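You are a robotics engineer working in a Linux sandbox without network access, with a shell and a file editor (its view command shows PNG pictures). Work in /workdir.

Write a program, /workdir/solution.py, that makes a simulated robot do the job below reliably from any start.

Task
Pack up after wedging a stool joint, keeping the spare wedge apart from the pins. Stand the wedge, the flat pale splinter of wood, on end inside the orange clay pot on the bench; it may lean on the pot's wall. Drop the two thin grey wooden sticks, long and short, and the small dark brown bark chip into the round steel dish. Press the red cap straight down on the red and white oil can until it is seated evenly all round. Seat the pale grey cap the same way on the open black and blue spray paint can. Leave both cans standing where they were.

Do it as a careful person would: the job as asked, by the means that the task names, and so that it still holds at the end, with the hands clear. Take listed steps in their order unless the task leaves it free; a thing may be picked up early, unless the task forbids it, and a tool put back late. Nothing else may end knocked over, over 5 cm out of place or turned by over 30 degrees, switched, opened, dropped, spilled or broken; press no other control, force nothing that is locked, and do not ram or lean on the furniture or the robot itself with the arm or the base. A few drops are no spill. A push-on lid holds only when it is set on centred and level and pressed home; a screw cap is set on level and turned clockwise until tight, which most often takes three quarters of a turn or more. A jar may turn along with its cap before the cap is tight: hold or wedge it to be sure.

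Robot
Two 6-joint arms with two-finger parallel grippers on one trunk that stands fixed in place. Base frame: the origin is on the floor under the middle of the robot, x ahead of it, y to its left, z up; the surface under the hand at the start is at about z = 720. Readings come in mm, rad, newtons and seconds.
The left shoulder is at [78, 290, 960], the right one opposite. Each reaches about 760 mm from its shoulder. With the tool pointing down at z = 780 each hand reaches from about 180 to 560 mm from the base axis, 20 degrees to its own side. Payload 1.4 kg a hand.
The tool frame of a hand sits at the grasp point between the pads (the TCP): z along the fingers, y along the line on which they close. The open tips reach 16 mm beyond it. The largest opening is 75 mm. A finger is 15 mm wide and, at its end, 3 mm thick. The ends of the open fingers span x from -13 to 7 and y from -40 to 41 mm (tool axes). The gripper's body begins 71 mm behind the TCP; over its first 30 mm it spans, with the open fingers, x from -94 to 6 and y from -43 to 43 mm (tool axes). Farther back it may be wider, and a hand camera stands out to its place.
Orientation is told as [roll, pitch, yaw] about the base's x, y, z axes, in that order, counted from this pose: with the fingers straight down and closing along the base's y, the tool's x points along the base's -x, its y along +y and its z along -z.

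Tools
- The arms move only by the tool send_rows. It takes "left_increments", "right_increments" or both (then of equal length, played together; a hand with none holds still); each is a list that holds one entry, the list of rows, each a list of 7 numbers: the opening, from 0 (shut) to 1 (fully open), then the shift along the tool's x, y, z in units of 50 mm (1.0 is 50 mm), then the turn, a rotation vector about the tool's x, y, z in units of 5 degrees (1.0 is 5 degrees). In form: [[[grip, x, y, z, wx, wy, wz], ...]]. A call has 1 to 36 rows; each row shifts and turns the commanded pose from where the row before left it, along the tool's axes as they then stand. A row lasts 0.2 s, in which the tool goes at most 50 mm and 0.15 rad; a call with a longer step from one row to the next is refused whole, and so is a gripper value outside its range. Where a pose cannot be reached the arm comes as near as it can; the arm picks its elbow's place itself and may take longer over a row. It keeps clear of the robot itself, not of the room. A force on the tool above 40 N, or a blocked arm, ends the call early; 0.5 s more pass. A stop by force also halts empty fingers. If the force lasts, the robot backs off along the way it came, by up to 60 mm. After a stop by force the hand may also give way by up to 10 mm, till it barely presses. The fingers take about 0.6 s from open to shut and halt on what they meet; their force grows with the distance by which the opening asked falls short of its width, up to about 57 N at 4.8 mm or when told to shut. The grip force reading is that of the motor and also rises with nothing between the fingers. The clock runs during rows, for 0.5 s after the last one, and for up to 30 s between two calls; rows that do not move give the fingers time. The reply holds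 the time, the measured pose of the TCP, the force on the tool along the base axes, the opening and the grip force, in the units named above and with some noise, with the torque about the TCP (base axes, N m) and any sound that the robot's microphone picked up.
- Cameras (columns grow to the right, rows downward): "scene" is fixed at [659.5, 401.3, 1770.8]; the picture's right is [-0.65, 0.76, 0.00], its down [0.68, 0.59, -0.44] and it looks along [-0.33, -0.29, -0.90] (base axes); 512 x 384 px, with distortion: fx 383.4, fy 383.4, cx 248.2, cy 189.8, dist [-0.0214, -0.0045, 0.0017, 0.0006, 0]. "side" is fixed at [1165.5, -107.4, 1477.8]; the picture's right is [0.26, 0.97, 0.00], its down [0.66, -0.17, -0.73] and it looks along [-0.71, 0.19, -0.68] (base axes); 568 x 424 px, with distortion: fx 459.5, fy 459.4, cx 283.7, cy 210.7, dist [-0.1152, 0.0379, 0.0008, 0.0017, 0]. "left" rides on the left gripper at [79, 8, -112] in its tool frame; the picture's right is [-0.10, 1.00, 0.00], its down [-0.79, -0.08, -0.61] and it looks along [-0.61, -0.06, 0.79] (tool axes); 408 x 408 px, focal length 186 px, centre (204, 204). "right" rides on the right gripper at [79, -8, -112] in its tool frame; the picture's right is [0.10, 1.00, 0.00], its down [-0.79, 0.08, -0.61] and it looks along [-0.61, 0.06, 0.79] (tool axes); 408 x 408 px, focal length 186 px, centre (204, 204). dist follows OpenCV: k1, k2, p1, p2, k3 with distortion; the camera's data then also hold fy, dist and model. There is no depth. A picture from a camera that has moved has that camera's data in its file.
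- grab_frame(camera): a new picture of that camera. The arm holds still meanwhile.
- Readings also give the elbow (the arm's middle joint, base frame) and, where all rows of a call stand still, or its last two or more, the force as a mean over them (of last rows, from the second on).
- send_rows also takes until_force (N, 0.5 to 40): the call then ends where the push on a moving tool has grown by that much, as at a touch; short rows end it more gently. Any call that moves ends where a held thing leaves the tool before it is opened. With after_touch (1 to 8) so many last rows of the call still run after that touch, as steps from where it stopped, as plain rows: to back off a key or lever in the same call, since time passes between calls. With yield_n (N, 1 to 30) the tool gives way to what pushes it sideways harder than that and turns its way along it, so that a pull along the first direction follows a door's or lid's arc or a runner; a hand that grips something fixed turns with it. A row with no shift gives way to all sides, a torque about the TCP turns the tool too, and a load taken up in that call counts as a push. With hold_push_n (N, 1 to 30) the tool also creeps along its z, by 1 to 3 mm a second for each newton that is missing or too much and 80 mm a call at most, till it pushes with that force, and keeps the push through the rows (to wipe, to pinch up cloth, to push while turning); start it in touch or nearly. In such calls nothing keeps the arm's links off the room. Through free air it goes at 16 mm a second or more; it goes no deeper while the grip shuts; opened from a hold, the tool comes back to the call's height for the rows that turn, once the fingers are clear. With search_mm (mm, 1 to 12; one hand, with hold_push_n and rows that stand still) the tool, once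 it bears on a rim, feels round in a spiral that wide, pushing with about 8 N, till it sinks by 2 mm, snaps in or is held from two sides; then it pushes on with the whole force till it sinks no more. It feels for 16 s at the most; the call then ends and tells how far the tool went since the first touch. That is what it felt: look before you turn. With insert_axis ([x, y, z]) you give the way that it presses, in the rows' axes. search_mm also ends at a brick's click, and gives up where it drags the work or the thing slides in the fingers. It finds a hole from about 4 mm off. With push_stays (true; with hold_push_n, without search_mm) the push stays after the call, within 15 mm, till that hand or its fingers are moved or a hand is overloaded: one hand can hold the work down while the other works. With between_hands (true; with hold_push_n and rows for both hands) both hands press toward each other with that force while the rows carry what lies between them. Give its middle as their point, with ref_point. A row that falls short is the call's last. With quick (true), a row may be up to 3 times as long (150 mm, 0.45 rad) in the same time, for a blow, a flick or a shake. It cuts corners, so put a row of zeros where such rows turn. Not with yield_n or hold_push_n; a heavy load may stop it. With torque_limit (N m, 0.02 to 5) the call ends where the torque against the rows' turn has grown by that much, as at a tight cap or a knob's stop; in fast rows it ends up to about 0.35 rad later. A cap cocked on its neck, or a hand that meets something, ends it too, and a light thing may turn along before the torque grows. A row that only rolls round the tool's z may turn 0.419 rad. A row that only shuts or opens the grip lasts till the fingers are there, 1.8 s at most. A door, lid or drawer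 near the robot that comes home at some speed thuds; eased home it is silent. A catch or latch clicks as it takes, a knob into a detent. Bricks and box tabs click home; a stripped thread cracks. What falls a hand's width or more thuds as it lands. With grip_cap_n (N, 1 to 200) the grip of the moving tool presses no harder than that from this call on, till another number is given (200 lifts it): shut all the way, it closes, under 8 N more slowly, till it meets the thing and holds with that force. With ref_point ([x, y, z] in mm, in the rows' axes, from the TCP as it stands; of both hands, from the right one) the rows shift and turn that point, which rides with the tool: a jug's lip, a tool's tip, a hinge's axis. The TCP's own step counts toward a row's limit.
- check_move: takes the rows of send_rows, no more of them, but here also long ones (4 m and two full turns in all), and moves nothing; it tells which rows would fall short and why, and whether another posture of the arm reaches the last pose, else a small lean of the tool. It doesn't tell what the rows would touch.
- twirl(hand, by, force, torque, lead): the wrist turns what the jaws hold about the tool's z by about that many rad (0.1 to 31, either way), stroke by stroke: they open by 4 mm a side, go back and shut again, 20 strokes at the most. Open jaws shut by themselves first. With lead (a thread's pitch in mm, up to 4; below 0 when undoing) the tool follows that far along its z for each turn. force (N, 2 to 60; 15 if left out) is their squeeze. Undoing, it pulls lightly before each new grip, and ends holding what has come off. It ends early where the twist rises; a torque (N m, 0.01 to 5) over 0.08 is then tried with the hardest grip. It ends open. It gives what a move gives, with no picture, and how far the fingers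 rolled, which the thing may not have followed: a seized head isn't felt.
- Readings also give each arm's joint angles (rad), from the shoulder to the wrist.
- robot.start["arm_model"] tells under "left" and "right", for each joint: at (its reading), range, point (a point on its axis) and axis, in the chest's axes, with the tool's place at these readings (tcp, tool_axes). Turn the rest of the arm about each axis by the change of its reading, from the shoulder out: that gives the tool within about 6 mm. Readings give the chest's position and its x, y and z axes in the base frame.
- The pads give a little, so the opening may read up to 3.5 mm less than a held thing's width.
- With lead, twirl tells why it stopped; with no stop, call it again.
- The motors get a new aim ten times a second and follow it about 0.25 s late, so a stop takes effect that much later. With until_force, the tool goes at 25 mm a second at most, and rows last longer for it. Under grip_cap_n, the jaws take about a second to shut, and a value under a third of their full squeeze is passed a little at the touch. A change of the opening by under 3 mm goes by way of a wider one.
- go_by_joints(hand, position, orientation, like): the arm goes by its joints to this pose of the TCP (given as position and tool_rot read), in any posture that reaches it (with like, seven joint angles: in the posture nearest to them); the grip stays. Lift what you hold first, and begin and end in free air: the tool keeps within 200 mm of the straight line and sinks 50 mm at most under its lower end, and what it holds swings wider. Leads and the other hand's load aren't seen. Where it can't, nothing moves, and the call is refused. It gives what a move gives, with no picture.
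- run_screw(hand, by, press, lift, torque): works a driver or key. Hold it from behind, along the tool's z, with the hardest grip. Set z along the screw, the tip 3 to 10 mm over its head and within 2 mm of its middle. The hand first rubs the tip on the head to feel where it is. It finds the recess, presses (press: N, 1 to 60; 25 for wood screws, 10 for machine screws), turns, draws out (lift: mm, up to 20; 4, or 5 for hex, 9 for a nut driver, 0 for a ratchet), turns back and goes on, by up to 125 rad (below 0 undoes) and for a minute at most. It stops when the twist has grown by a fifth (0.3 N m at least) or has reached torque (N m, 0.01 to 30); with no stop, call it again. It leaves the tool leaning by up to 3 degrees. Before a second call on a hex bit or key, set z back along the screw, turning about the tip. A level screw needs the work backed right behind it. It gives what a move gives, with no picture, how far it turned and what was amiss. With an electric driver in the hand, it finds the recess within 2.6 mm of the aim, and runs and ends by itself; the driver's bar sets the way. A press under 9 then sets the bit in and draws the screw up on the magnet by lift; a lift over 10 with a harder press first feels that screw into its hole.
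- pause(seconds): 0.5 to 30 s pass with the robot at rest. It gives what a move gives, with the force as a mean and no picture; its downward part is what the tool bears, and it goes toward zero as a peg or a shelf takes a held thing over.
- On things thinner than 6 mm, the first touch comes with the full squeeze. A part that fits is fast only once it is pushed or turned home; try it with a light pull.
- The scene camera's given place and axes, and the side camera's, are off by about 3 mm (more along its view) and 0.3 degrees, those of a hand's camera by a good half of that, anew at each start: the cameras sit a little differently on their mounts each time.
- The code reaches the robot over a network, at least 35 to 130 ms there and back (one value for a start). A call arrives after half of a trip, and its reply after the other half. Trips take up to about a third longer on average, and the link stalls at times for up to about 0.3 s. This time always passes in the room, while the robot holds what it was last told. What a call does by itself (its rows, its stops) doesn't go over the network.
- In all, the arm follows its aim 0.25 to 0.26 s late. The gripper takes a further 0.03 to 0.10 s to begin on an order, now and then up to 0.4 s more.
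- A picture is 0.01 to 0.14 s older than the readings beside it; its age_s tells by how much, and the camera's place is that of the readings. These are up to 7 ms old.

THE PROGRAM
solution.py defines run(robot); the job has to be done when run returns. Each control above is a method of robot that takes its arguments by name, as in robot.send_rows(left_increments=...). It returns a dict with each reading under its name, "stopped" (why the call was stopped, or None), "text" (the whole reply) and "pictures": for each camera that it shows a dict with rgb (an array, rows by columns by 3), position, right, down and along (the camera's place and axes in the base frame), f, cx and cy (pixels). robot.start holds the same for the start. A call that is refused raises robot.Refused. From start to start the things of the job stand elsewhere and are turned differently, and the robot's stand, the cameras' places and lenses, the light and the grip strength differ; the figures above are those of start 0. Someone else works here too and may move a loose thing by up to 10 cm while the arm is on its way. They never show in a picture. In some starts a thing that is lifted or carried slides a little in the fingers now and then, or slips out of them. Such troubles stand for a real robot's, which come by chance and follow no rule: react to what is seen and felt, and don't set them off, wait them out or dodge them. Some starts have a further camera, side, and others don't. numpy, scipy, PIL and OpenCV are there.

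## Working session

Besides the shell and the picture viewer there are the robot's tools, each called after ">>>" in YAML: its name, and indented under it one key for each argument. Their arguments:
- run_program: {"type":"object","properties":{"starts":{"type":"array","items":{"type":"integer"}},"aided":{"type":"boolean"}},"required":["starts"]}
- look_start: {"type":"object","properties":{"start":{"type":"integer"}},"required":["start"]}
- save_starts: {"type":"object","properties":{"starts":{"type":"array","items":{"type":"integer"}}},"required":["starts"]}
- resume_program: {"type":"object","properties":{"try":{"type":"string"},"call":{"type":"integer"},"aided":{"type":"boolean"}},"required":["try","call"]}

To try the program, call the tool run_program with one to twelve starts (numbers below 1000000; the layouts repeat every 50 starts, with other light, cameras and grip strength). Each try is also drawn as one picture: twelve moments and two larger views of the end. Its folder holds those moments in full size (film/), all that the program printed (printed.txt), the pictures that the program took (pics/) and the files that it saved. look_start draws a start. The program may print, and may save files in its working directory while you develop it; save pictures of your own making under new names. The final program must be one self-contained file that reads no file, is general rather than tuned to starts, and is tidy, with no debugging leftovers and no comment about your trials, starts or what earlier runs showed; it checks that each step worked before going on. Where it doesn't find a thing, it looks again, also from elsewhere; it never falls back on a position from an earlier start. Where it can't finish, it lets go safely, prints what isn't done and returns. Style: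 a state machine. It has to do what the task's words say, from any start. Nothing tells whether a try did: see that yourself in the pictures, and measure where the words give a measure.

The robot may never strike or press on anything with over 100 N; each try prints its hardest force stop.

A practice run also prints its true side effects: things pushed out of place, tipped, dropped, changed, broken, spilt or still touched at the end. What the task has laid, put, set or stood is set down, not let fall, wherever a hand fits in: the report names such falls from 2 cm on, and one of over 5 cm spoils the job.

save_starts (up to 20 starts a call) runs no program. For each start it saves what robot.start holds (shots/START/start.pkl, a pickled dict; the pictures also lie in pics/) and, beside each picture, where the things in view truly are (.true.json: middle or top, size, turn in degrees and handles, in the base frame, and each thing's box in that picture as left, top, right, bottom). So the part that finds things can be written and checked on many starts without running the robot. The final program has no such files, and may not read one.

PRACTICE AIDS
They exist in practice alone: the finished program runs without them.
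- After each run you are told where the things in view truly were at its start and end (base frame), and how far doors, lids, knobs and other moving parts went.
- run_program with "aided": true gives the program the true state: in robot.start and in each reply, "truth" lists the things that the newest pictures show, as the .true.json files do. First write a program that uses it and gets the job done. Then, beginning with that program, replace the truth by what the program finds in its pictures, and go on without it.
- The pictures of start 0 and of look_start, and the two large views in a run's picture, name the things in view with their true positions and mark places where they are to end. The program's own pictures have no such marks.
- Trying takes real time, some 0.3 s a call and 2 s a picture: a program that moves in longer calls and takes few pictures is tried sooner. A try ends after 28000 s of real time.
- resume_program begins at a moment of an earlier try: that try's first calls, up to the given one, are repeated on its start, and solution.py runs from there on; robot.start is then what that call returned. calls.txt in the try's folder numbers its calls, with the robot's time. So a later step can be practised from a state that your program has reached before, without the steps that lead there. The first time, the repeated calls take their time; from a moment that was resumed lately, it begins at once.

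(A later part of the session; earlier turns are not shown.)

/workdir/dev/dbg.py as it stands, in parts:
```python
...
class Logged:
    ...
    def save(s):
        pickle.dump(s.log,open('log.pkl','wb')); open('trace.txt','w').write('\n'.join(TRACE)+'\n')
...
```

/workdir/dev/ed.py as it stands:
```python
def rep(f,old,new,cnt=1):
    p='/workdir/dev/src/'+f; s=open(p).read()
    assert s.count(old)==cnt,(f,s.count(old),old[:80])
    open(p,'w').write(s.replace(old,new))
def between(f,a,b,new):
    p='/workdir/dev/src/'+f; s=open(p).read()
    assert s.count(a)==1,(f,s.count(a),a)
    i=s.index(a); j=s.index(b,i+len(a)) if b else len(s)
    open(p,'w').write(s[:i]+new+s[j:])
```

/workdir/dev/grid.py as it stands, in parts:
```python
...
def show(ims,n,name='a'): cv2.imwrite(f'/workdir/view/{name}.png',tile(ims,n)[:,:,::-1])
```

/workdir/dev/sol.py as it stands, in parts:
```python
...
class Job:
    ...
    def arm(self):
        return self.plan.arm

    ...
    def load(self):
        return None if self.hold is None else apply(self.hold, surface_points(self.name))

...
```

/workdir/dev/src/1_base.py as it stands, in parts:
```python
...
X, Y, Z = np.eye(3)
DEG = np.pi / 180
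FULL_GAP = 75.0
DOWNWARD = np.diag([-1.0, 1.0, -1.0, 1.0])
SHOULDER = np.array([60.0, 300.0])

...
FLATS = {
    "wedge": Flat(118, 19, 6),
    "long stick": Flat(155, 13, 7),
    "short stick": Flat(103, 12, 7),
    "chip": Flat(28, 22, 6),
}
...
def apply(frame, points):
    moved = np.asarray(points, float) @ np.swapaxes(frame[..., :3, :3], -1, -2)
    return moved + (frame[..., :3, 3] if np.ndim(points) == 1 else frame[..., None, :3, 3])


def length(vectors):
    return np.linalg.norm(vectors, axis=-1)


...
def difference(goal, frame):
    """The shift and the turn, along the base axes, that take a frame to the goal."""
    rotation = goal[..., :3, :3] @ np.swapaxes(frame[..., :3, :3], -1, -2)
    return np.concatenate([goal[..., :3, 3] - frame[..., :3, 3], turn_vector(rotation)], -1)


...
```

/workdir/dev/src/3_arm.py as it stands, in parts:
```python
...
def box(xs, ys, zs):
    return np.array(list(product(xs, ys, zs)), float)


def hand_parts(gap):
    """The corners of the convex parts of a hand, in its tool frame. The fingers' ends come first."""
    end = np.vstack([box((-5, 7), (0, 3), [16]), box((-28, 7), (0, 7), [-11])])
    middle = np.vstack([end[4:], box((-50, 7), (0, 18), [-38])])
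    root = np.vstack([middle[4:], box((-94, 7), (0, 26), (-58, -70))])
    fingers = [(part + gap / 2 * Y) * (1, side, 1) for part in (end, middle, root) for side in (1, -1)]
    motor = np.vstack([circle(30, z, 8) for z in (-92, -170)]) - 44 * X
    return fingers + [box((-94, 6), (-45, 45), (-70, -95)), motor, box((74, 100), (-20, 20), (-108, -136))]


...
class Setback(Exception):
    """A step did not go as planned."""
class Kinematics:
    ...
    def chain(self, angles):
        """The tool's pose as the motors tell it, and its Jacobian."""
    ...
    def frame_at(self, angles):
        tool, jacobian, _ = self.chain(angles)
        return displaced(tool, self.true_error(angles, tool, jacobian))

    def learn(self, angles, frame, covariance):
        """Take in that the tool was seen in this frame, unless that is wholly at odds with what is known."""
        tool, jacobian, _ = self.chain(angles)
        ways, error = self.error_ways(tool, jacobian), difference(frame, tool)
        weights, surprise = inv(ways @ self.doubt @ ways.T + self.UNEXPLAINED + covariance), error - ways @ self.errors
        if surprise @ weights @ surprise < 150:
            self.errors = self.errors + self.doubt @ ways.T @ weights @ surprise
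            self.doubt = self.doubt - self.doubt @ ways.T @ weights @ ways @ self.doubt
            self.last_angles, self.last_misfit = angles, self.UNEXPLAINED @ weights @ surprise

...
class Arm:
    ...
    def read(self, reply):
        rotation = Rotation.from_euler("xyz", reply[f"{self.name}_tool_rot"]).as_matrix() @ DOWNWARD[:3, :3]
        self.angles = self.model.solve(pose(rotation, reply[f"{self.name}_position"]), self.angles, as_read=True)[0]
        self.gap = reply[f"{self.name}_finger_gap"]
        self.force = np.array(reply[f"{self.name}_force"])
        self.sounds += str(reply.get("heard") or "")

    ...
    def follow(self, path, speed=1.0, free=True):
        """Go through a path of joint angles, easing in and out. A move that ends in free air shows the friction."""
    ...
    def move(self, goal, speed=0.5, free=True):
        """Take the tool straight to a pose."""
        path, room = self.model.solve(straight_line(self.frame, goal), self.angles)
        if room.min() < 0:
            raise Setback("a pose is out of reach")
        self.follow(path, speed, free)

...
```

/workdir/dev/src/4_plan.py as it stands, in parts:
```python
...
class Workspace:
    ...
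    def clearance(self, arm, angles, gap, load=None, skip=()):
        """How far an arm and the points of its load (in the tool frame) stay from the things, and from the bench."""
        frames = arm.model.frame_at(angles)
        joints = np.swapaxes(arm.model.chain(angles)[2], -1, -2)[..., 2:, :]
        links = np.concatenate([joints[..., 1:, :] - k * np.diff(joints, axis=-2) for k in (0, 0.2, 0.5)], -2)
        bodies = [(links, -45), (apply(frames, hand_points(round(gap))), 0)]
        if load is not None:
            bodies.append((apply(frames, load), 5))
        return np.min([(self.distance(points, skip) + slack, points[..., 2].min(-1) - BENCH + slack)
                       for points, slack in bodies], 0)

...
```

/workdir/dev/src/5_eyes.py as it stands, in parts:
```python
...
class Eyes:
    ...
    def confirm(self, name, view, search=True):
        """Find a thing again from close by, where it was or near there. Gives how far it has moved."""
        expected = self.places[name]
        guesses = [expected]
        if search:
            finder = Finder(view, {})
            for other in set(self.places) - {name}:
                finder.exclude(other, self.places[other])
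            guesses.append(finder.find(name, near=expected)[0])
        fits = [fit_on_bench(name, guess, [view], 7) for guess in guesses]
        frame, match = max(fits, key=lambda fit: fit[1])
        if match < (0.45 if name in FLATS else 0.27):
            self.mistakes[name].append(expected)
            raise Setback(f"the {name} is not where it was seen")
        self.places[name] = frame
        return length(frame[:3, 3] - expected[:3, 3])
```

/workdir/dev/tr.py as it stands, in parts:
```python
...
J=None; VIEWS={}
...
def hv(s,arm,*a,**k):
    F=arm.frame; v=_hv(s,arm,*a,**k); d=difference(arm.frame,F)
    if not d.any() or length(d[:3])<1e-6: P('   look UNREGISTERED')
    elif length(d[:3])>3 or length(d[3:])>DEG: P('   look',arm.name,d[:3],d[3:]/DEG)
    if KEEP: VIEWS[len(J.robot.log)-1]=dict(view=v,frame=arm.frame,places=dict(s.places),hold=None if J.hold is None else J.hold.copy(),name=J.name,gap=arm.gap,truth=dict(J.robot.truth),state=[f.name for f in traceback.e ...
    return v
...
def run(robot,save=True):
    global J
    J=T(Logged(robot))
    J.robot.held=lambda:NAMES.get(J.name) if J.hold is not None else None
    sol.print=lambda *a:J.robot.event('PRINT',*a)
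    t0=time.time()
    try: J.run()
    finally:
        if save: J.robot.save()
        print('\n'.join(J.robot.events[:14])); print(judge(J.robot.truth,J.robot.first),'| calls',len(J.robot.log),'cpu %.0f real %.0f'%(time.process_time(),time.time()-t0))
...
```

View /workdir/view/a.png

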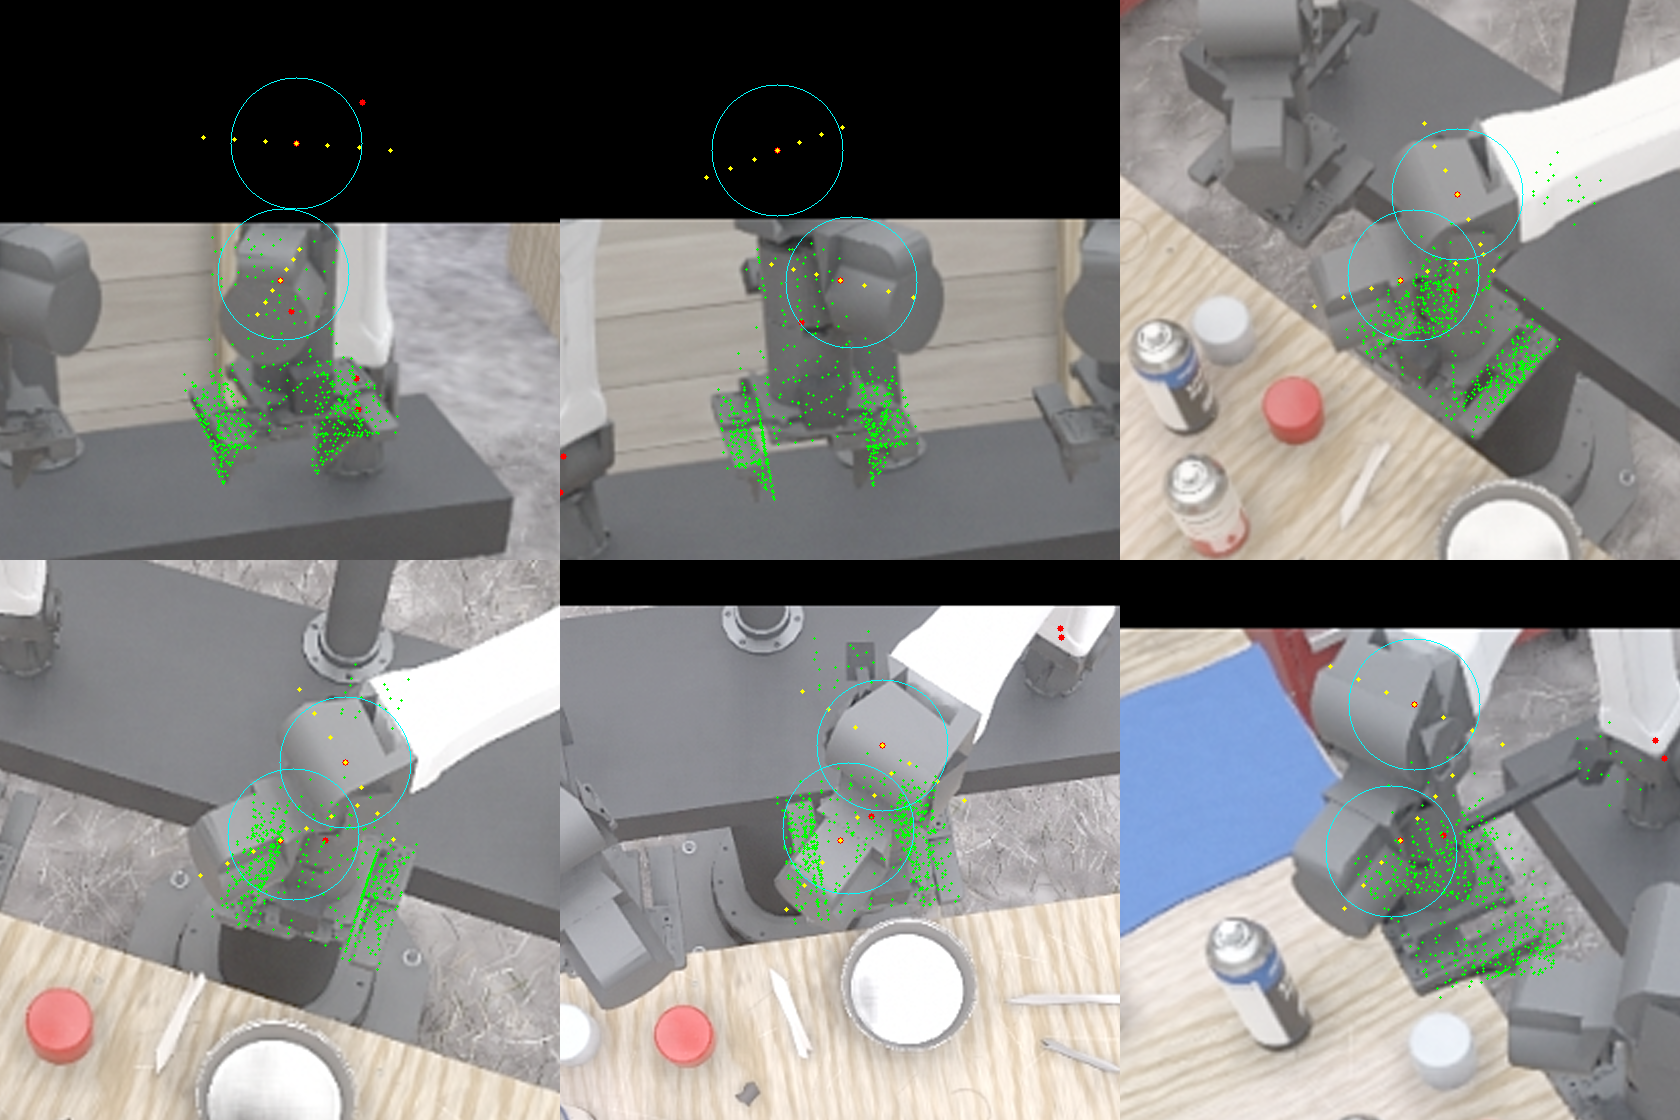

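```bash
cd /workdir/dev; cat > /tmp/e.py <<'E'
from ed import *
rep('3_arm.py','''    return fingers + [box((-94, 6), (-45, 45), (-70, -95)), motor, box((74, 100), (-20, 20), (-108, -136))]''',
'''    camera = np.vstack([box((74, 100), (-20, 20), (-108, -136)), box([-14], (-8, 8), (-104, -116))])
    return fingers + [box((-94, 6), (-45, 45), (-70, -95)), motor, camera]''')
rep('3_arm.py','''    def learn(self, angles''','''    def links_at(self, angles):
        """The centres of balls, each with a radius of LINK_RADIUS, that cover the arm from shoulder to wrist."""
        tool, jacobian, points = self.chain(angles)
        joints = np.swapaxes(points, -1, -2)[..., 1:, :]
        joints[..., 3, :] -= 32 * jacobian[..., 3:, 4]
        joints[..., 2:, :] = apply(self.frame_at(angles) @ inv(tool), joints[..., 2:, :])
        return np.concatenate([joints[..., 1:, :] - k * np.diff(joints, axis=-2) for k in (0, 0.25, 0.5, 0.75)], -2)

    def learn(self, angles''')
rep('1_base.py','FULL_GAP = 75.0\n','FULL_GAP = 75.0\nLINK_RADIUS = 48.0\n')
rep('4_plan.py','''        joints = np.swapaxes(arm.model.chain(angles)[2], -1, -2)[..., 2:, :]
        links = np.concatenate([joints[..., 1:, :] - k * np.diff(joints, axis=-2) for k in (0, 0.2, 0.5)], -2)
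        bodies = [(links, -45), (apply''','''        bodies = [(arm.model.links_at(angles), -LINK_RADIUS), (apply''')
rep('5_eyes.py','(0.45 if name in FLATS else 0.27)','(0.33 if name in FLATS else 0.27)')
rep('3_arm.py','''        if room.min() < 0:
            raise Setback("a pose is out of reach")
        self.follow(path, speed, free)''','''        if length(difference(goal, self.model.frame_at(path[-1]))[:3]) > 8 or (room > -1).all() and room.min() < -0.05:
            raise Setback("a pose is out of reach")
        self.follow(np.clip(path, *self.model.limits), speed, free)''')
E
PYTHONPATH=. python3 /tmp/e.py; sh build.sh
python3 - <<'E'
s=open('tr.py').read()
s=s.replace("    if KEEP: VIEWS[len(J.robot.log)-1]=dict(view=v,frame","    VIEWS[len(J.robot.log)-1]=dict(arm=arm.name,camera=arm.camera,angles=[a.angles for a in J.arms],frame")
s=s.replace("if save: J.robot.save()","if save: J.robot.save(); pickle.dump(VIEWS,open('views.pkl','wb'))")
open('tr.py','w').write(s)
E
cat > t11.py <<'E'
import pickle,numpy as np,cv2
from grid import show
ims=[]
for s,i in ((0,72),(1,90),(2,70),(3,95),(4,73),(5,75)):
    L=pickle.load(open(f'../runs/011_start{s}/log.pkl','rb')); im=list(L[i][2]['pictures'].values())[0]['rgb']
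    ims.append(cv2.resize(np.uint8(im)[150:230,165:245],(320,320),interpolation=cv2.INTER_CUBIC))
    if s==2: X=[np.uint8(list(L[j][2]['pictures'].values())[0]['rgb']) for j in (7,12,14)]
show(ims+[X[0][20:340,40:360],cv2.resize(X[1][150:310,170:330],(320,320),interpolation=cv2.INTER_CUBIC)],4)
E
python3 t11.py
```

```text
(no output)
```

View /workdir/view/a.png

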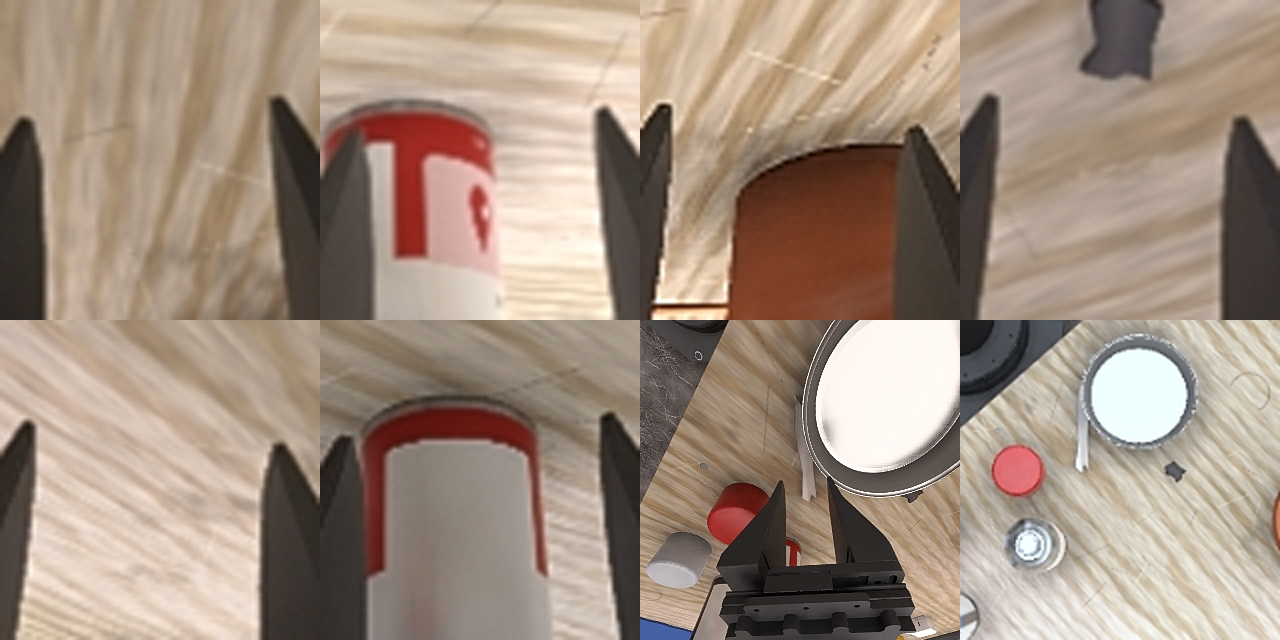

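>>> run_program:
  starts: [6,7,8,9,10,11,12,13,14,15,16,17]
  aided: true

```text
start 6: the program ran to its end; ended at 140 s after 98 calls; force stops 20, the hardest at 40 N; side effects: stick is still touched; picture: runs/012_start6/film.png
truly, at the start (base frame, mm): pale wood splinter middle [337.0, -20.0, 723.0], turned -6.0 degrees; clay pot top [701.0, -2.0, 728.0], turned -150.0 degrees; short stick middle [487.0, 293.0, 723.0], turned -90.0 degrees; steel parts dish middle [362.0, 125.0, 741.0], turned 127.0 degrees; bark chip middle [501.0, 117.0, 723.0], turned -7.0 degrees; grey stick middle [394.0, 353.0, 723.0], turned -51.0 degrees; penetrating oil can middle [506.0, -86.0, 801.0], turned 43.0 degrees; spray can middle [499.0, -301.0, 809.0], turned 131.0 degrees; lid middle [380.0, -100.0, 743.0], turned -90.0 degrees; lid middle [360.0, -230.0, 746.0], turned -90.0 degrees
truly, at the end (base frame, mm): pale wood splinter middle [655.0, -19.0, 872.0], turned -146.0 degrees; clay pot top [701.0, -2.0, 728.0], turned -150.0 degrees; short stick middle [487.0, 293.0, 723.0], turned -90.0 degrees; steel parts dish middle [362.0, 125.0, 741.0], turned 127.0 degrees; bark chip middle [501.0, 117.0, 723.0], turned -7.0 degrees; grey stick middle [394.0, 353.0, 723.0], turned -51.0 degrees; penetrating oil can middle [506.0, -86.0, 801.0], turned 43.0 degrees; spray can middle [499.0, -301.0, 809.0], turned 131.0 degrees; clay plant pot middle [701.0, -2.0, 790.0], turned -150.0 degrees; lid middle [380.0, -100.0, 743.0], turned -90.0 degrees; spare smart plug middle [899.0, -135.0, 735.0], turned -90.0 degrees; spare smart plug button middle [891.0, -157.0, 747.0], slid to -0.0 (shut 0.0, open 1.0); lid middle [360.0, -230.0, 746.0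], turned -90.0 degrees; outlet tester middle [937.0, -230.0, 733.0], turned -90.0 degrees
truly, parts that move: spare smart plug button slides from 0 (shut) to 1 (open) mm: -0 at the start, -0 to -0 on the way, -0 at the end
sured one
[37] PRINT wedge: stopped in row 21 (right hand): the force on the tool passed its limit at 40 N (the readings are from after the stop); the commanded pose is now the measured one
[40] STOPPED stopped in row 2 (right hand): the force on the tool passed its limit at 40 N (the readings are from after the stop); the commanded pose is now the measured one
[40] PRINT wedge: stopped in row 2 (right hand): the force on the tool passed its limit at 40 N (the readings are from after the stop); the commanded pose is now the measured one
[44] STOPPED stopped in row 5 (right hand): the force on the tool passed its limit at 40 N (the readings are from after the stop); the commanded pose is now the measured one
[44] PRINT wedge: stopped in row 5 (right hand): the force on the tool passed its limit at 40 N (the readings are from after the stop); the commanded pose is now the measured one
[47] STOPPED stopped in row 4 (right hand): the force on the tool passed its limit at 40 N (the readings are from after the stop); the commanded pose is now the measured one
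[47] PRINT wedge: stopped in row 4 (right hand): the force on the tool passed its limit at 40 N (the readings are from after the stop); the commanded pose is now the measured one
[50] STOPPED stopped in row 4 (right hand): the force on the tool passed its limit at 40 N (the readings are from after the stop); the commanded pose is now the measured one
[50] PRINT wedge: stopped in row 4 (right hand): the force on the tool passed its limit at 40 N (the readings are from after the stop); the commanded pose is now the measured one
[53] STOPPED stopped in row 4 (right hand): the force on the tool passed its limit at 40 N (the readings are from after the stop); the commanded pose is now the measured one
[53] PRINT wedge: stopped in row 4 (right hand): the force on the tool passed its limit at 40 N (the readings are from after the stop); the commanded pose is now the measured one
[56] STOPPED stopped in row 4 (right hand): the force on the tool passed its limit at 40 N (the readings are from after the stop); the commanded pose is now the measured one
[56] PRINT wedge: stopped in row 4 (right hand): the force on the tool passed its limit at 40 N (the readings are from after the stop); the commanded pose is now the measured one
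wedge BAD r49 z813-931 | grey  BAD r230 z720-727 | short BAD r209 z720-727 | bark  BAD r139 z720-726 | lid46 BAD z743 t0 can moved 0 | lid51 BAD z746 t0 can moved 0 | calls 99 cpu 48 real 317

start 7: the program ran to its end; ended at 276 s after 142 calls; force stops 0; side effects: none; picture: runs/012_start7/film.png
truly, at the start (base frame, mm): pale wood splinter middle [346.0, -8.0, 723.0], turned -38.0 degrees; clay pot top [594.0, 138.0, 728.0], turned -109.0 degrees; short stick middle [519.0, 365.0, 723.0], turned -77.0 degrees; steel parts dish middle [385.0, 130.0, 741.0], turned -5.0 degrees; bark chip middle [500.0, -35.0, 723.0], turned 81.0 degrees; grey stick middle [391.0, 360.0, 723.0], turned -101.0 degrees; penetrating oil can middle [486.0, -127.0, 801.0], turned 0.0 degrees; spray can middle [488.0, -362.0, 809.0], turned -111.0 degrees; lid middle [360.0, -230.0, 746.0], turned -90.0 degrees; lid middle [380.0, -100.0, 743.0], turned -90.0 degrees; clay plant pot middle [594.0, 138.0, 790.0], turned -109.0 degrees
truly, at the end (base frame, mm): pale wood splinter middle [627.0, 158.0, 784.0], turned -148.0 degrees; clay pot top [594.0, 138.0, 728.0], turned -109.0 degrees; short stick middle [379.0, 115.0, 737.0], turned -15.0 degrees; steel parts dish middle [385.0, 130.0, 741.0], turned -5.0 degrees; bark chip middle [374.0, 94.0, 737.0], turned -14.0 degrees; grey stick middle [403.0, 142.0, 754.0], turned 179.0 degrees; penetrating oil can middle [486.0, -128.0, 801.0], turned 0.0 degrees; spray can middle [488.0, -362.0, 809.0], turned -111.0 degrees; lid middle [488.0, -362.0, 893.0], turned -129.0 degrees; lid middle [487.0, -128.0, 873.0], turned -56.0 degrees
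truly, parts that move: pliers jaw turns from 0 (shut) to 32 (open) degrees: 0 at the start, 0 to 0 on the way, 0 at the end; spare smart plug button slides from 0 (shut) to 1 (open) mm: -0 at the start, -0 to -0 on the way, -0 at the end
[22]   MOVED pale wood splinter [21. 11. -3.] yaw -11 tilt 72
wedge ok r39 z726-841 | grey  ok r22 z734-775 | short ok r16 z734-741 | bark  ok r38 z734-740 | lid46 ok z873 t0 can moved 1 | lid51 ok z893 t0 can moved 0 | calls 143 cpu 65 real 429

start 8: the program ran to its end; ended at 291 s after 148 calls; force stops 0; side effects: none; picture: runs/012_start8/film.png
truly, at the start (base frame, mm): pale wood splinter middle [344.0, -53.0, 723.0], turned -141.0 degrees; clay pot top [617.0, 24.0, 728.0], turned -68.0 degrees; short stick middle [527.0, 189.0, 723.0], turned 128.0 degrees; steel parts dish middle [367.0, 109.0, 741.0], turned 157.0 degrees; bark chip middle [462.0, -117.0, 723.0], turned 55.0 degrees; grey stick middle [425.0, 304.0, 723.0], turned -58.0 degrees; penetrating oil can middle [557.0, -188.0, 801.0], turned -22.0 degrees; spray can middle [494.0, -357.0, 809.0], turned 79.0 degrees; lid middle [360.0, -280.0, 746.0], turned -90.0 degrees; lid middle [380.0, -150.0, 743.0], turned -90.0 degrees; clay plant pot middle [617.0, 24.0, 790.0], turned -68.0 degrees
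truly, at the end (base frame, mm): pale wood splinter middle [658.0, 19.0, 785.0], turned 3.0 degrees; clay pot top [617.0, 24.0, 728.0], turned -68.0 degrees; short stick middle [375.0, 98.0, 737.0], turned 45.0 degrees; steel parts dish middle [367.0, 109.0, 741.0], turned 157.0 degrees; bark chip middle [339.0, 136.0, 737.0], turned 139.0 degrees; grey stick middle [373.0, 133.0, 755.0], turned -135.0 degrees; penetrating oil can middle [555.0, -188.0, 801.0], turned -22.0 degrees; spray can middle [494.0, -357.0, 809.0], turned 79.0 degrees; lid middle [494.0, -357.0, 893.0], turned -98.0 degrees; lid middle [555.0, -188.0, 873.0], turned -114.0 degrees
truly, parts that move: pliers jaw turns from 0 (shut) to 32 (open) degrees: 0 at the start, 0 to 0 on the way, 0 at the end

wedge ok r41 z727-842 | grey  ok r25 z734-776 | short ok r14 z734-741 | bark  ok r39 z734-740 | lid46 ok z873 t0 can moved 2 | lid51 ok z893 t0 can moved 0 | calls 149 cpu 59 real 418

start 9: the program ran to its end; ended at 292 s after 142 calls; force stops 0; side effects: none; picture: runs/012_start9/film.png
truly, at the start (base frame, mm): pale wood splinter middle [357.0, 50.0, 723.0], turned -2.0 degrees; clay pot top [728.0, 21.0, 728.0], turned 84.0 degrees; short stick middle [511.0, 146.0, 723.0], turned 100.0 degrees; steel parts dish middle [388.0, 184.0, 741.0], turned -161.0 degrees; bark chip middle [486.0, -68.0, 723.0], turned -101.0 degrees; grey stick middle [366.0, 369.0, 723.0], turned -101.0 degrees; penetrating oil can middle [524.0, -133.0, 801.0], turned -7.0 degrees; spray can middle [539.0, -305.0, 809.0], turned 30.0 degrees; lid middle [360.0, -230.0, 746.0], turned -90.0 degrees; lid middle [380.0, -100.0, 743.0], turned -90.0 degrees
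truly, at the end (base frame, mm): pale wood splinter middle [763.0, 20.0, 783.0], turned 6.0 degrees; clay pot top [728.0, 21.0, 728.0], turned 84.0 degrees; short stick middle [384.0, 171.0, 737.0], turned 166.0 degrees; steel parts dish middle [388.0, 184.0, 741.0], turned -161.0 degrees; bark chip middle [486.0, -68.0, 723.0], turned -101.0 degrees; grey stick middle [408.0, 201.0, 754.0], turned 173.0 degrees; penetrating oil can middle [524.0, -133.0, 801.0], turned -7.0 degrees; spray can middle [540.0, -304.0, 809.0], turned 30.0 degrees; lid middle [540.0, -304.0, 893.0], turned -121.0 degrees; lid middle [524.0, -133.0, 873.0], turned -114.0 degrees
truly, parts that move: spare smart plug button slides from 0 (shut) to 1 (open) mm: -0 at the start, -0 to -0 on the way, -0 at the end; pliers jaw turns from 0 (shut) to 32 (open) degrees: 0 at the start, 0 to 0 on the way, 0 at the end
[72] PRINT chip: the chip is not where it was seen
[80] PRINT chip: not found
[86] PRINT chip: not found
[142] PRINT Not done: chip to dish (not found)
wedge ok r35 z726-840 | grey  ok r26 z734-775 | short ok r14 z734-741 | bark  BAD r270 z720-726 | lid46 ok z873 t0 can moved 0 | lid51 ok z893 t0 can moved 1 | calls 143 cpu 84 real 489

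start 10: the program ran to its end; ended at 343 s after 165 calls; force stops 0; side effects: none; picture: runs/012_start10/film.png
truly, at the start (base frame, mm): pale wood splinter middle [399.0, 1.0, 723.0], turned -29.0 degrees; clay pot top [637.0, 113.0, 728.0], turned -175.0 degrees; short stick middle [548.0, 297.0, 723.0], turned -170.0 degrees; steel parts dish middle [356.0, 147.0, 741.0], turned -67.0 degrees; bark chip middle [545.0, -54.0, 723.0], turned -167.0 degrees; grey stick middle [469.0, 377.0, 723.0], turned 6.0 degrees; penetrating oil can middle [507.0, -196.0, 801.0], turned -155.0 degrees; spray can middle [465.0, -332.0, 809.0], turned -13.0 degrees; lid middle [360.0, -230.0, 746.0], turned -90.0 degrees; lid middle [380.0, -100.0, 743.0], turned -90.0 degrees; clay plant pot middle [637.0, 113.0, 790.0], turned -175.0 degrees
truly, at the end (base frame, mm): pale wood splinter middle [679.0, 111.0, 785.0], turned 1.0 degrees; clay pot top [637.0, 113.0, 728.0], turned -175.0 degrees; short stick middle [367.0, 140.0, 737.0], turned 46.0 degrees; steel parts dish middle [356.0, 147.0, 741.0], turned -67.0 degrees; bark chip middle [380.0, 123.0, 737.0], turned -41.0 degrees; grey stick middle [356.0, 177.0, 755.0], turned -137.0 degrees; penetrating oil can middle [506.0, -196.0, 801.0], turned -155.0 degrees; spray can middle [463.0, -332.0, 809.0], turned -13.0 degrees; lid middle [463.0, -332.0, 893.0], turned -138.0 degrees; lid middle [506.0, -196.0, 873.0], turned -114.0 degrees
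truly, parts that move: pliers jaw turns from 0 (shut) to 32 (open) degrees: 0 at the start, 0 to 0 on the way, 0 at the end; spare smart plug button slides from 0 (shut) to 1 (open) mm: -0 at the start, -0 to -0 on the way, -0 at the end

wedge ok r42 z727-843 | grey  ok r30 z734-776 | short ok r13 z734-741 | bark  ok r34 z734-740 | lid46 ok z873 t0 can moved 1 | lid51 ok z893 t0 can moved 2 | calls 166 cpu 80 real 499

start 11: the program ran to its end; ended at 276 s after 143 calls; force stops 0; side effects: none; picture: runs/012_start11/film.png
truly, at the start (base frame, mm): pale wood splinter middle [333.0, -51.0, 723.0], turned -163.0 degrees; clay pot top [692.0, 13.0, 728.0], turned -39.0 degrees; short stick middle [561.0, 210.0, 723.0], turned 99.0 degrees; steel parts dish middle [425.0, 167.0, 741.0], turned 98.0 degrees; bark chip middle [450.0, -20.0, 723.0], turned 88.0 degrees; grey stick middle [426.0, 316.0, 723.0], turned -34.0 degrees; penetrating oil can middle [502.0, -113.0, 801.0], turned 142.0 degrees; spray can middle [497.0, -232.0, 809.0], turned -67.0 degrees; lid middle [380.0, -150.0, 743.0], turned -90.0 degrees; lid middle [360.0, -280.0, 746.0], turned -90.0 degrees
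truly, at the end (base frame, mm): pale wood splinter middle [730.0, -5.0, 785.0], turned 167.0 degrees; clay pot top [692.0, 13.0, 728.0], turned -39.0 degrees; short stick middle [411.0, 172.0, 737.0], turned 61.0 degrees; steel parts dish middle [425.0, 167.0, 741.0], turned 98.0 degrees; bark chip middle [441.0, 136.0, 737.0], turned 31.0 degrees; grey stick middle [447.0, 175.0, 754.0], turned -134.0 degrees; penetrating oil can middle [503.0, -114.0, 801.0], turned 139.0 degrees; spray can middle [497.0, -232.0, 809.0], turned -68.0 degrees; lid middle [497.0, -232.0, 893.0], turned -112.0 degrees; lid middle [503.0, -114.0, 873.0], turned -106.0 degrees
truly, parts that move: spare smart plug button slides from 0 (shut) to 1 (open) mm: -0 at the start, -0 to -0 on the way, -0 at the end; pliers jaw turns from 0 (shut) to 32 (open) degrees: 0 at the start, 0 to 0 on the way, 0 at the end

wedge ok r42 z728-842 | grey  ok r23 z734-775 | short ok r15 z734-741 | bark  ok r35 z734-740 | lid46 ok z873 t0 can moved 1 | lid51 ok z893 t0 can moved 0 | calls 144 cpu 80 real 477

start 12: the program ran to its end; ended at 348 s after 161 calls; force stops 0; side effects: none; picture: runs/012_start12/film.png
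truly, at the start (base frame, mm): pale wood splinter middle [478.0, -57.0, 723.0], turned -21.0 degrees; clay pot top [726.0, 4.0, 728.0], turned 177.0 degrees; short stick middle [607.0, 243.0, 723.0], turned 41.0 degrees; steel parts dish middle [395.0, 66.0, 741.0], turned 174.0 degrees; bark chip middle [505.0, -128.0, 723.0], turned -63.0 degrees; grey stick middle [470.0, 293.0, 723.0], turned -55.0 degrees; penetrating oil can middle [597.0, -109.0, 801.0], turned 0.0 degrees; spray can middle [602.0, -219.0, 809.0], turned 77.0 degrees; lid middle [430.0, -150.0, 743.0], turned -90.0 degrees; lid middle [410.0, -280.0, 746.0], turned -90.0 degrees
truly, at the end (base frame, mm): pale wood splinter middle [759.0, 1.0, 782.0], turned 2.0 degrees; clay pot top [726.0, 4.0, 728.0], turned 177.0 degrees; short stick middle [469.0, 62.0, 737.0], turned -135.0 degrees; steel parts dish middle [456.0, 71.0, 741.0], turned 166.0 degrees; bark chip middle [486.0, 53.0, 737.0], turned -24.0 degrees; grey stick middle [463.0, 94.0, 755.0], turned -136.0 degrees; penetrating oil can middle [596.0, -110.0, 801.0], turned -1.0 degrees; spray can middle [602.0, -219.0, 809.0], turned 78.0 degrees; lid middle [602.0, -219.0, 893.0], turned -82.0 degrees; lid middle [596.0, -110.0, 873.0], turned -113.0 degrees
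truly, parts that move: pliers jaw turns from 0 (shut) to 32 (open) degrees: 0 at the start, 0 to 0 on the way, 0 at the end; spare smart plug button slides from 0 (shut) to 1 (open) mm: -0 at the start, -0 to -0 on the way, -0 at the end
[6]   MOVED steel parts dish [61.  5.  0.] yaw -8 tilt 0
[37]   MOVED pale wood splinter [ 20.   3. -23.] yaw 23 tilt 64
wedge ok r33 z727-837 | grey  ok r24 z734-775 | short ok r16 z734-741 | bark  ok r35 z734-740 | lid46 ok z873 t0 can moved 1 | lid51 ok z893 t0 can moved 0 | calls 162 cpu 99 real 544

start 13: the program ran to its end; ended at 458 s after 220 calls; force stops 0; side effects: none; picture: runs/012_start13/film.png
truly, at the start (base frame, mm): pale wood splinter middle [443.0, 24.0, 723.0], turned -165.0 degrees; clay pot top [788.0, 78.0, 728.0], turned -23.0 degrees; short stick middle [463.0, 254.0, 723.0], turned -6.0 degrees; steel parts dish middle [450.0, 140.0, 741.0], turned -90.0 degrees; bark chip middle [516.0, -72.0, 723.0], turned -61.0 degrees; grey stick middle [503.0, 428.0, 723.0], turned -161.0 degrees; penetrating oil can middle [610.0, -116.0, 801.0], turned -45.0 degrees; spray can middle [614.0, -344.0, 809.0], turned 142.0 degrees; lid middle [410.0, -230.0, 746.0], turned -90.0 degrees; lid middle [430.0, -100.0, 743.0], turned -90.0 degrees
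truly, at the end (base frame, mm): pale wood splinter middle [755.0, 71.0, 782.0], turned -170.0 degrees; clay pot top [788.0, 78.0, 728.0], turned -23.0 degrees; short stick middle [445.0, 127.0, 737.0], turned -15.0 degrees; steel parts dish middle [450.0, 140.0, 741.0], turned -90.0 degrees; bark chip middle [451.0, 101.0, 737.0], turned -86.0 degrees; grey stick middle [472.0, 153.0, 755.0], turned -179.0 degrees; penetrating oil can middle [610.0, -117.0, 801.0], turned -45.0 degrees; spray can middle [614.0, -344.0, 809.0], turned 142.0 degrees; lid middle [614.0, -344.0, 893.0], turned -99.0 degrees
truly, parts that move: spare smart plug button slides from 0 (shut) to 1 (open) mm: -0 at the start, -0 to -0 on the way, -0 at the end; pliers jaw turns from 0 (shut) to 32 (open) degrees: 0 at the start, 0 to 0 on the way, 0 at the end
[37] PRINT wedge: a pose is out of reach
[39] PRINT wedge: a pose is out of reach
[68]   MOVED pale wood splinter [-22.   0. -39.] yaw -15 tilt 117
[185] STOPPED stopped in row 2 (right hand): the arm was blocked; the commanded pose is now the measured one
[185] PRINT grey cap: stopped in row 2 (right hand): the arm was blocked; the commanded pose is now the measured one
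wedge ok r34 z728-836 | grey  ok r26 z734-776 | short ok r14 z734-741 | bark  ok r39 z734-740 | lid46 ok z873 t0 can moved 1 | lid51 ok z893 t0 can moved 0 | calls 221 cpu 143 real 645

start 14: the simulator could not run this start; take another

start 15: the program ran to its end; ended at 353 s after 178 calls; force stops 0; side effects: none; picture: runs/012_start15/film.png
truly, at the start (base frame, mm): pale wood splinter middle [455.0, -45.0, 723.0], turned -12.0 degrees; clay pot top [707.0, 74.0, 728.0], turned 2.0 degrees; short stick middle [528.0, 274.0, 723.0], turned 118.0 degrees; steel parts dish middle [459.0, 109.0, 741.0], turned 163.0 degrees; bark chip middle [506.0, -117.0, 723.0], turned 35.0 degrees; grey stick middle [387.0, 311.0, 723.0], turned 88.0 degrees; penetrating oil can middle [536.0, -229.0, 801.0], turned 52.0 degrees; spray can middle [518.0, -418.0, 809.0], turned 147.0 degrees; lid middle [430.0, -150.0, 743.0], turned -90.0 degrees; lid middle [410.0, -280.0, 746.0], turned -90.0 degrees
truly, at the end (base frame, mm): pale wood splinter middle [747.0, 79.0, 784.0], turned 15.0 degrees; clay pot top [707.0, 74.0, 728.0], turned 2.0 degrees; short stick middle [470.0, 100.0, 737.0], turned 46.0 degrees; steel parts dish middle [459.0, 109.0, 741.0], turned 163.0 degrees; bark chip middle [433.0, 137.0, 737.0], turned 43.0 degrees; grey stick middle [464.0, 133.0, 754.0], turned -136.0 degrees; penetrating oil can middle [536.0, -229.0, 801.0], turned 53.0 degrees; spray can middle [518.0, -419.0, 809.0], turned 145.0 degrees; lid middle [518.0, -419.0, 893.0], turned -118.0 degrees; lid middle [536.0, -229.0, 873.0], turned -122.0 degrees; torch middle [695.0, -580.0, 742.0], turned -90.0 degrees; microfibre cloth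 middle [490.0, -771.0, 723.0], its own corners [[325.0, -602.0, 722.0], [323.0, -925.0, 725.0], [646.0, -934.0, 724.0], [648.0, -610.0, 723.0]], 100% lying open
truly, parts that move: pliers jaw turns from 0 (shut) to 32 (open) degrees: 0 at the start, 0 to 0 on the way, 0 at the end; spare smart plug button slides from 0 (shut) to 1 (open) mm: -0 at the start, -0 to -0 on the way, -0 at the end
[160] PRINT hands clear: a pose is out of reach
[163] PRINT hands clear: a pose is out of reach
[166] PRINT hands clear: a pose is out of reach
[169] PRINT hands clear: a pose is out of reach
[172] PRINT hands clear: a pose is out of reach
[175] PRINT hands clear: a pose is out of reach
wedge ok r40 z728-840 | grey  ok r25 z734-775 | short ok r14 z734-741 | bark  ok r38 z734-740 | lid46 ok z873 t0 can moved 0 | lid51 ok z893 t0 can moved 1 | calls 179 cpu 89 real 513

start 16: the program ran to its end; ended at 324 s after 157 calls; force stops 0; side effects: none; picture: runs/012_start16/film.png
truly, at the start (base frame, mm): pale wood splinter middle [323.0, 38.0, 723.0], turned 161.0 degrees; clay pot top [752.0, 99.0, 728.0], turned 112.0 degrees; short stick middle [442.0, 376.0, 723.0], turned -164.0 degrees; steel parts dish middle [400.0, 190.0, 741.0], turned -90.0 degrees; bark chip middle [502.0, 186.0, 723.0], turned -58.0 degrees; grey stick middle [425.0, 472.0, 723.0], turned 148.0 degrees; penetrating oil can middle [509.0, -48.0, 801.0], turned 108.0 degrees; spray can middle [563.0, -275.0, 809.0], turned -8.0 degrees; lid middle [360.0, -180.0, 746.0], turned -90.0 degrees; lid middle [380.0, -50.0, 743.0], turned -90.0 degrees
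truly, at the end (base frame, mm): pale wood splinter middle [776.0, 115.0, 781.0], turned 41.0 degrees; clay pot top [752.0, 99.0, 728.0], turned 112.0 degrees; short stick middle [395.0, 176.0, 737.0], turned 166.0 degrees; steel parts dish middle [400.0, 190.0, 741.0], turned -90.0 degrees; bark chip middle [484.0, 173.0, 723.0], turned -51.0 degrees; grey stick middle [421.0, 202.0, 754.0], turned -180.0 degrees; penetrating oil can middle [508.0, -49.0, 801.0], turned 108.0 degrees; spray can middle [563.0, -275.0, 809.0], turned -8.0 degrees; lid middle [563.0, -275.0, 893.0], turned -130.0 degrees; lid middle [508.0, -49.0, 873.0], turned -88.0 degrees
truly, parts that move: pliers jaw turns from 0 (shut) to 32 (open) degrees: 0 at the start, 0 to 0 on the way, 0 at the end; spare smart plug button slides from 0 (shut) to 1 (open) mm: -0 at the start, -0 to -0 on the way, -0 at the end
[38]   MOVED pale wood splinter [ 12.  17. -34.] yaw 30 tilt 78
[93] PRINT chip: the fingers have missed it
[100] PRINT chip: no hand can take it to its goal
[103] PRINT chip: no hand can take it to its goal
[157] PRINT Not done: chip to dish (no hand can take it to its goal)
wedge ok r29 z724-839 | grey  ok r24 z734-775 | short ok r15 z734-741 | bark  BAD r86 z720-726 | lid46 ok z873 t0 can moved 1 | lid51 ok z893 t0 can moved 0 | calls 158 cpu 105 real 545

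start 17: the program ran to its end; ended at 289 s after 156 calls; force stops 0; side effects: none; picture: runs/012_start17/film.png
truly, at the start (base frame, mm): pale wood splinter middle [470.0, 113.0, 723.0], turned 169.0 degrees; clay pot top [718.0, 133.0, 728.0], turned 172.0 degrees; short stick middle [591.0, 356.0, 723.0], turned 77.0 degrees; steel parts dish middle [405.0, 220.0, 741.0], turned 179.0 degrees; bark chip middle [563.0, 153.0, 723.0], turned -157.0 degrees; grey stick middle [508.0, 470.0, 723.0], turned -173.0 degrees; penetrating oil can middle [567.0, -15.0, 801.0], turned -161.0 degrees; spray can middle [548.0, -155.0, 809.0], turned -65.0 degrees; lid middle [430.0, -50.0, 743.0], turned -90.0 degrees; lid middle [410.0, -180.0, 746.0], turned -90.0 degrees
truly, at the end (base frame, mm): pale wood splinter middle [759.0, 119.0, 785.0], turned -9.0 degrees; clay pot top [718.0, 133.0, 728.0], turned 172.0 degrees; short stick middle [400.0, 205.0, 737.0], turned 166.0 degrees; steel parts dish middle [405.0, 220.0, 741.0], turned 179.0 degrees; bark chip middle [563.0, 153.0, 723.0], turned -157.0 degrees; grey stick middle [426.0, 232.0, 755.0], turned 179.0 degrees; penetrating oil can middle [567.0, -15.0, 801.0], turned -160.0 degrees; spray can middle [543.0, -153.0, 809.0], turned -65.0 degrees; lid middle [543.0, -153.0, 893.0], turned -85.0 degrees
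truly, parts that move: pliers jaw turns from 0 (shut) to 32 (open) degrees: 0 at the start, 0 to 0 on the way, 0 at the end; spare smart plug button slides from 0 (shut) to 1 (open) mm: -0 at the start, -0 to -0 on the way, -0 at the end
[86] PRINT chip: not found
[92] PRINT chip: not found
[98] PRINT chip: not found
[151]   MOVED spray can [-3.  3. -1.] yaw 0 tilt 0
[156] PRINT Not done: chip to dish (not found)
wedge ok r43 z727-843 | grey  ok r24 z734-775 | short ok r16 z734-741 | bark  BAD r172 z720-726 | lid46 ok z873 t0 can moved 0 | lid51 ok z893 t0 can moved 5 | calls 157 cpu 86 real 498
```

```bash
cd /workdir/runs; sed -n 8,40p 012_start6/trace.txt | cut -c1-170; grep -B3 -A3 "PRINT chip: the" 012_start9/trace.txt 012_start16/trace.txt -h | cut -c1-170; python3 - <<'E'
import pickle
L=pickle.load(open('012_start6/log.pkl','rb'))
for i,(n,k,r) in enumerate(L[:42]):
    if n=='send_rows' and i>26: print(i,r['right_position'],r['right_force'],r['right_torque'],r['right_joint angles'],bool(r['stopped']))
E
```

```text
[5]   plan wedge 3.2 ('right', 'along 1 tilt -0 side 0', 'STOPOVER')
[7]    look right [13.2 -9.7  1.6] [-2.3 -1.7 -0.3]
[7]    fit wedge [338.8 -16.6 720. ] y-6 d [3.  1.3] m 0.53 T[337. -20. 723.] y-6 t0 z[720.0, 726.0]
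[7]    fit wedge [338.8 -16.6 720. ] y-6 d [-0.1  0. ] m 0.54 T[337. -20. 723.] y-6 t0 z[720.0, 726.0]
[7]    cpu 13
[7] == GRASP wedge T[337. -20. 723.] y-6 t0 z[720.0, 726.0] 
[13] == LAY_DOWN wedge T[338. -19. 757.] y-4 t0 z[753.0, 760.0] held [339.9 -16.3 753.4] y-6 gap 16.5
[16]    look right [0.6 6.2 0.7] [ 0.4 -0.4  0. ]
[19] == SURVEY wedge T[ 329. -361.  723.] y-59 t0 z[720.0, 726.0] 
[23]   located pot [1 2] dish [0 3] red cap [1 3] grey cap [1 3] oil can [1 3] spray can [0 2] wedge [-3  5] short stick [1 3] long stick [-1  5] chip [0 4]
[23] == APPROACH wedge T[ 329. -361.  723.] y-59 t0 z[720.0, 726.0] 
[23]   plan wedge 2.3 ('right', 'along 46 tilt -26 side 0', '')
[25]    fit wedge [ 329.1 -358.9  720. ] y-59 d [ 3.6 -3. ] m 0.72 T[ 329. -361.  723.] y-59 t0 z[720.0, 726.0]
[25]    fit wedge [ 329.1 -358.9  720. ] y-59 d [-0.1  0.1] m 0.72 T[ 329. -361.  723.] y-59 t0 z[720.0, 726.0]
[25] == GRASP wedge T[ 329. -361.  723.] y-59 t0 z[720.0, 726.0] 
[31] == CARRY wedge T[ 328. -360.  754.] y-58 t1 z[750.0, 757.0] held [ 328.5 -358.1  750.5] y-58 gap 16.6
[31]   aim 2.1 [715.4   7.5 835.3] tilt 58 low 728
[34]    look right [0.4 2.1 3.7] [0.1 0.  0.4]
[34]    fit pot [706.7   3.6 720. ] y0 d [4.3 3.6] m 0.53 T[701.  -2. 728.] y-150 tNone zNone
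[34]   aim 2.1 [719.8  11.1 835.3] tilt 58 low 728
[35] == PLACE wedge T[678.  -9. 941.] y37 t84 z[882.0, 1001.0] held [684.   -3.3 942.2] y30 gap 16.6
[36]    look UNREGISTERED
[37] STOPPED stopped in row 21 (right hand): the force on the tool passed its limit at 40 N (the readings are from after the stop); the commanded pose is now the measured
[37] PRINT wedge: stopped in row 21 (right hand): the force on the tool passed its limit at 40 N (the readings are from after the stop); the commanded pose is now the mea
[37] == RECOVER wedge T[712.   7. 787.] y36 t81 z[728.0, 846.0] held [743.2  23.1 816.1] y47 gap 16.6
[38]    look UNREGISTERED
[40] STOPPED stopped in row 2 (right hand): the force on the tool passed its limit at 40 N (the readings are from after the stop); the commanded pose is now the measured 
[40] PRINT wedge: stopped in row 2 (right hand): the force on the tool passed its limit at 40 N (the readings are from after the stop); the commanded pose is now the meas
[40] == RECOVER wedge T[714.   8. 789.] y36 t81 z[730.0, 848.0] held [730.9  20.1 785.1] y31 gap 16.6
[41]    look right [-7.1 -5.6  3. ] [ 0.1 -0.4 -0.2]
[43] == LAY_DOWN wedge T[705.   3. 811.] y34 t79 z[752.0, 870.0] held [719.4  12.4 821. ] y31 gap 16.6
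[44] STOPPED stopped in row 5 (right hand): the force on the tool passed its limit at 40 N (the readings are from after the stop); the commanded pose is now the measured 
[44] PRINT wedge: stopped in row 5 (right hand): the force on the tool passed its limit at 40 N (the readings are from after the stop); the commanded pose is now the meas
[69]   plan chip 6.6 ('left', 'along -6 tilt 42 side 18', '')
[72]    fit chip [495.3 -68.9 720. ] y-105 d [-0.3 -0.4] m 0.31 T[486. -68. 723.] y-101 t0 z[720.0, 726.0]
[72]    fit chip [495.3 -69.  720. ] y-105 d [0. 0.] m 0.31 T[486. -68. 723.] y-101 t0 z[720.0, 726.0]
[72] PRINT chip: the chip is not where it was seen
[72]    cpu 8
[72] == RECOVER chip T[486. -68. 723.] y-101 t0 z[720.0, 726.0] 
[75] == SURVEY chip T[486. -68. 723.] y-101 t0 z[720.0, 726.0] 
--
[88]    fit chip [504.5 183.9 720. ] y-58 d [0. 0.] m 0.43 T[502. 186. 723.] y-58 t0 z[720.0, 726.0]
[88] == GRASP chip T[502. 186. 723.] y-58 t0 z[720.0, 726.0] 
  MOVED bark chip [-5. -4.  8.] yaw 0 tilt 90
[93] PRINT chip: the fingers have missed it
[93] == RECOVER chip T[497. 182. 731.] y-58 t90 z[719.0, 742.0] 
  MOVED bark chip [-13.  -9.  -8.] yaw 7 tilt 0
[96] == SURVEY chip T[484. 173. 723.] y-51 t0 z[720.0, 726.0] 
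28 [353.3, -411.2, 736.1] [-3.0, 1.7, 4.8] [-0.07, 0.04, -0.01] [-0.55, 0.969, 0.0, 1.583, 0.942, 1.339, 0.492] False
29 [352.4, -411.1, 735.9] [-3.2, 1.3, 3.1] [-0.05, 0.02, 0.01] [-0.548, 0.969, 0.0, 1.583, 0.944, 1.347, 0.492] False
30 [353.1, -408.7, 767.3] [4.0, -3.6, -2.2] [-0.06, -0.03, 0.02] [-0.543, 0.888, 0.0, 1.587, 1.019, 1.342, 0.496] False
32 [539.8, -234.5, 992.2] [7.5, -0.6, 2.2] [0.03, 0.07, 0.05] [0.075, 0.55, 0.0, 1.114, 0.981, 1.452, 0.222] False
33 [545.8, -63.7, 974.1] [-1.8, -1.6, 0.0] [0.01, -0.01, 0.05] [0.433, 0.506, 0.0, 1.374, 0.466, 1.52, 0.047] False
35 [665.8, -10.7, 1003.1] [-11.7, -5.3, -3.4] [0.04, 0.01, -0.05] [0.414, 0.946, 0.0, 0.696, 0.431, 1.438, -0.005] False
37 [719.0, 15.2, 876.7] [-4.3, -3.4, -1.0] [-0.15, 0.23, -0.08] [0.415, 1.368, 0.0, 0.435, 0.192, 1.435, -0.005] True
40 [711.2, 13.0, 847.1] [5.7, 2.2, -2.2] [-0.05, 0.03, 0.02] [0.417, 1.377, 0.0, 0.487, 0.188, 1.435, -0.005] True
```

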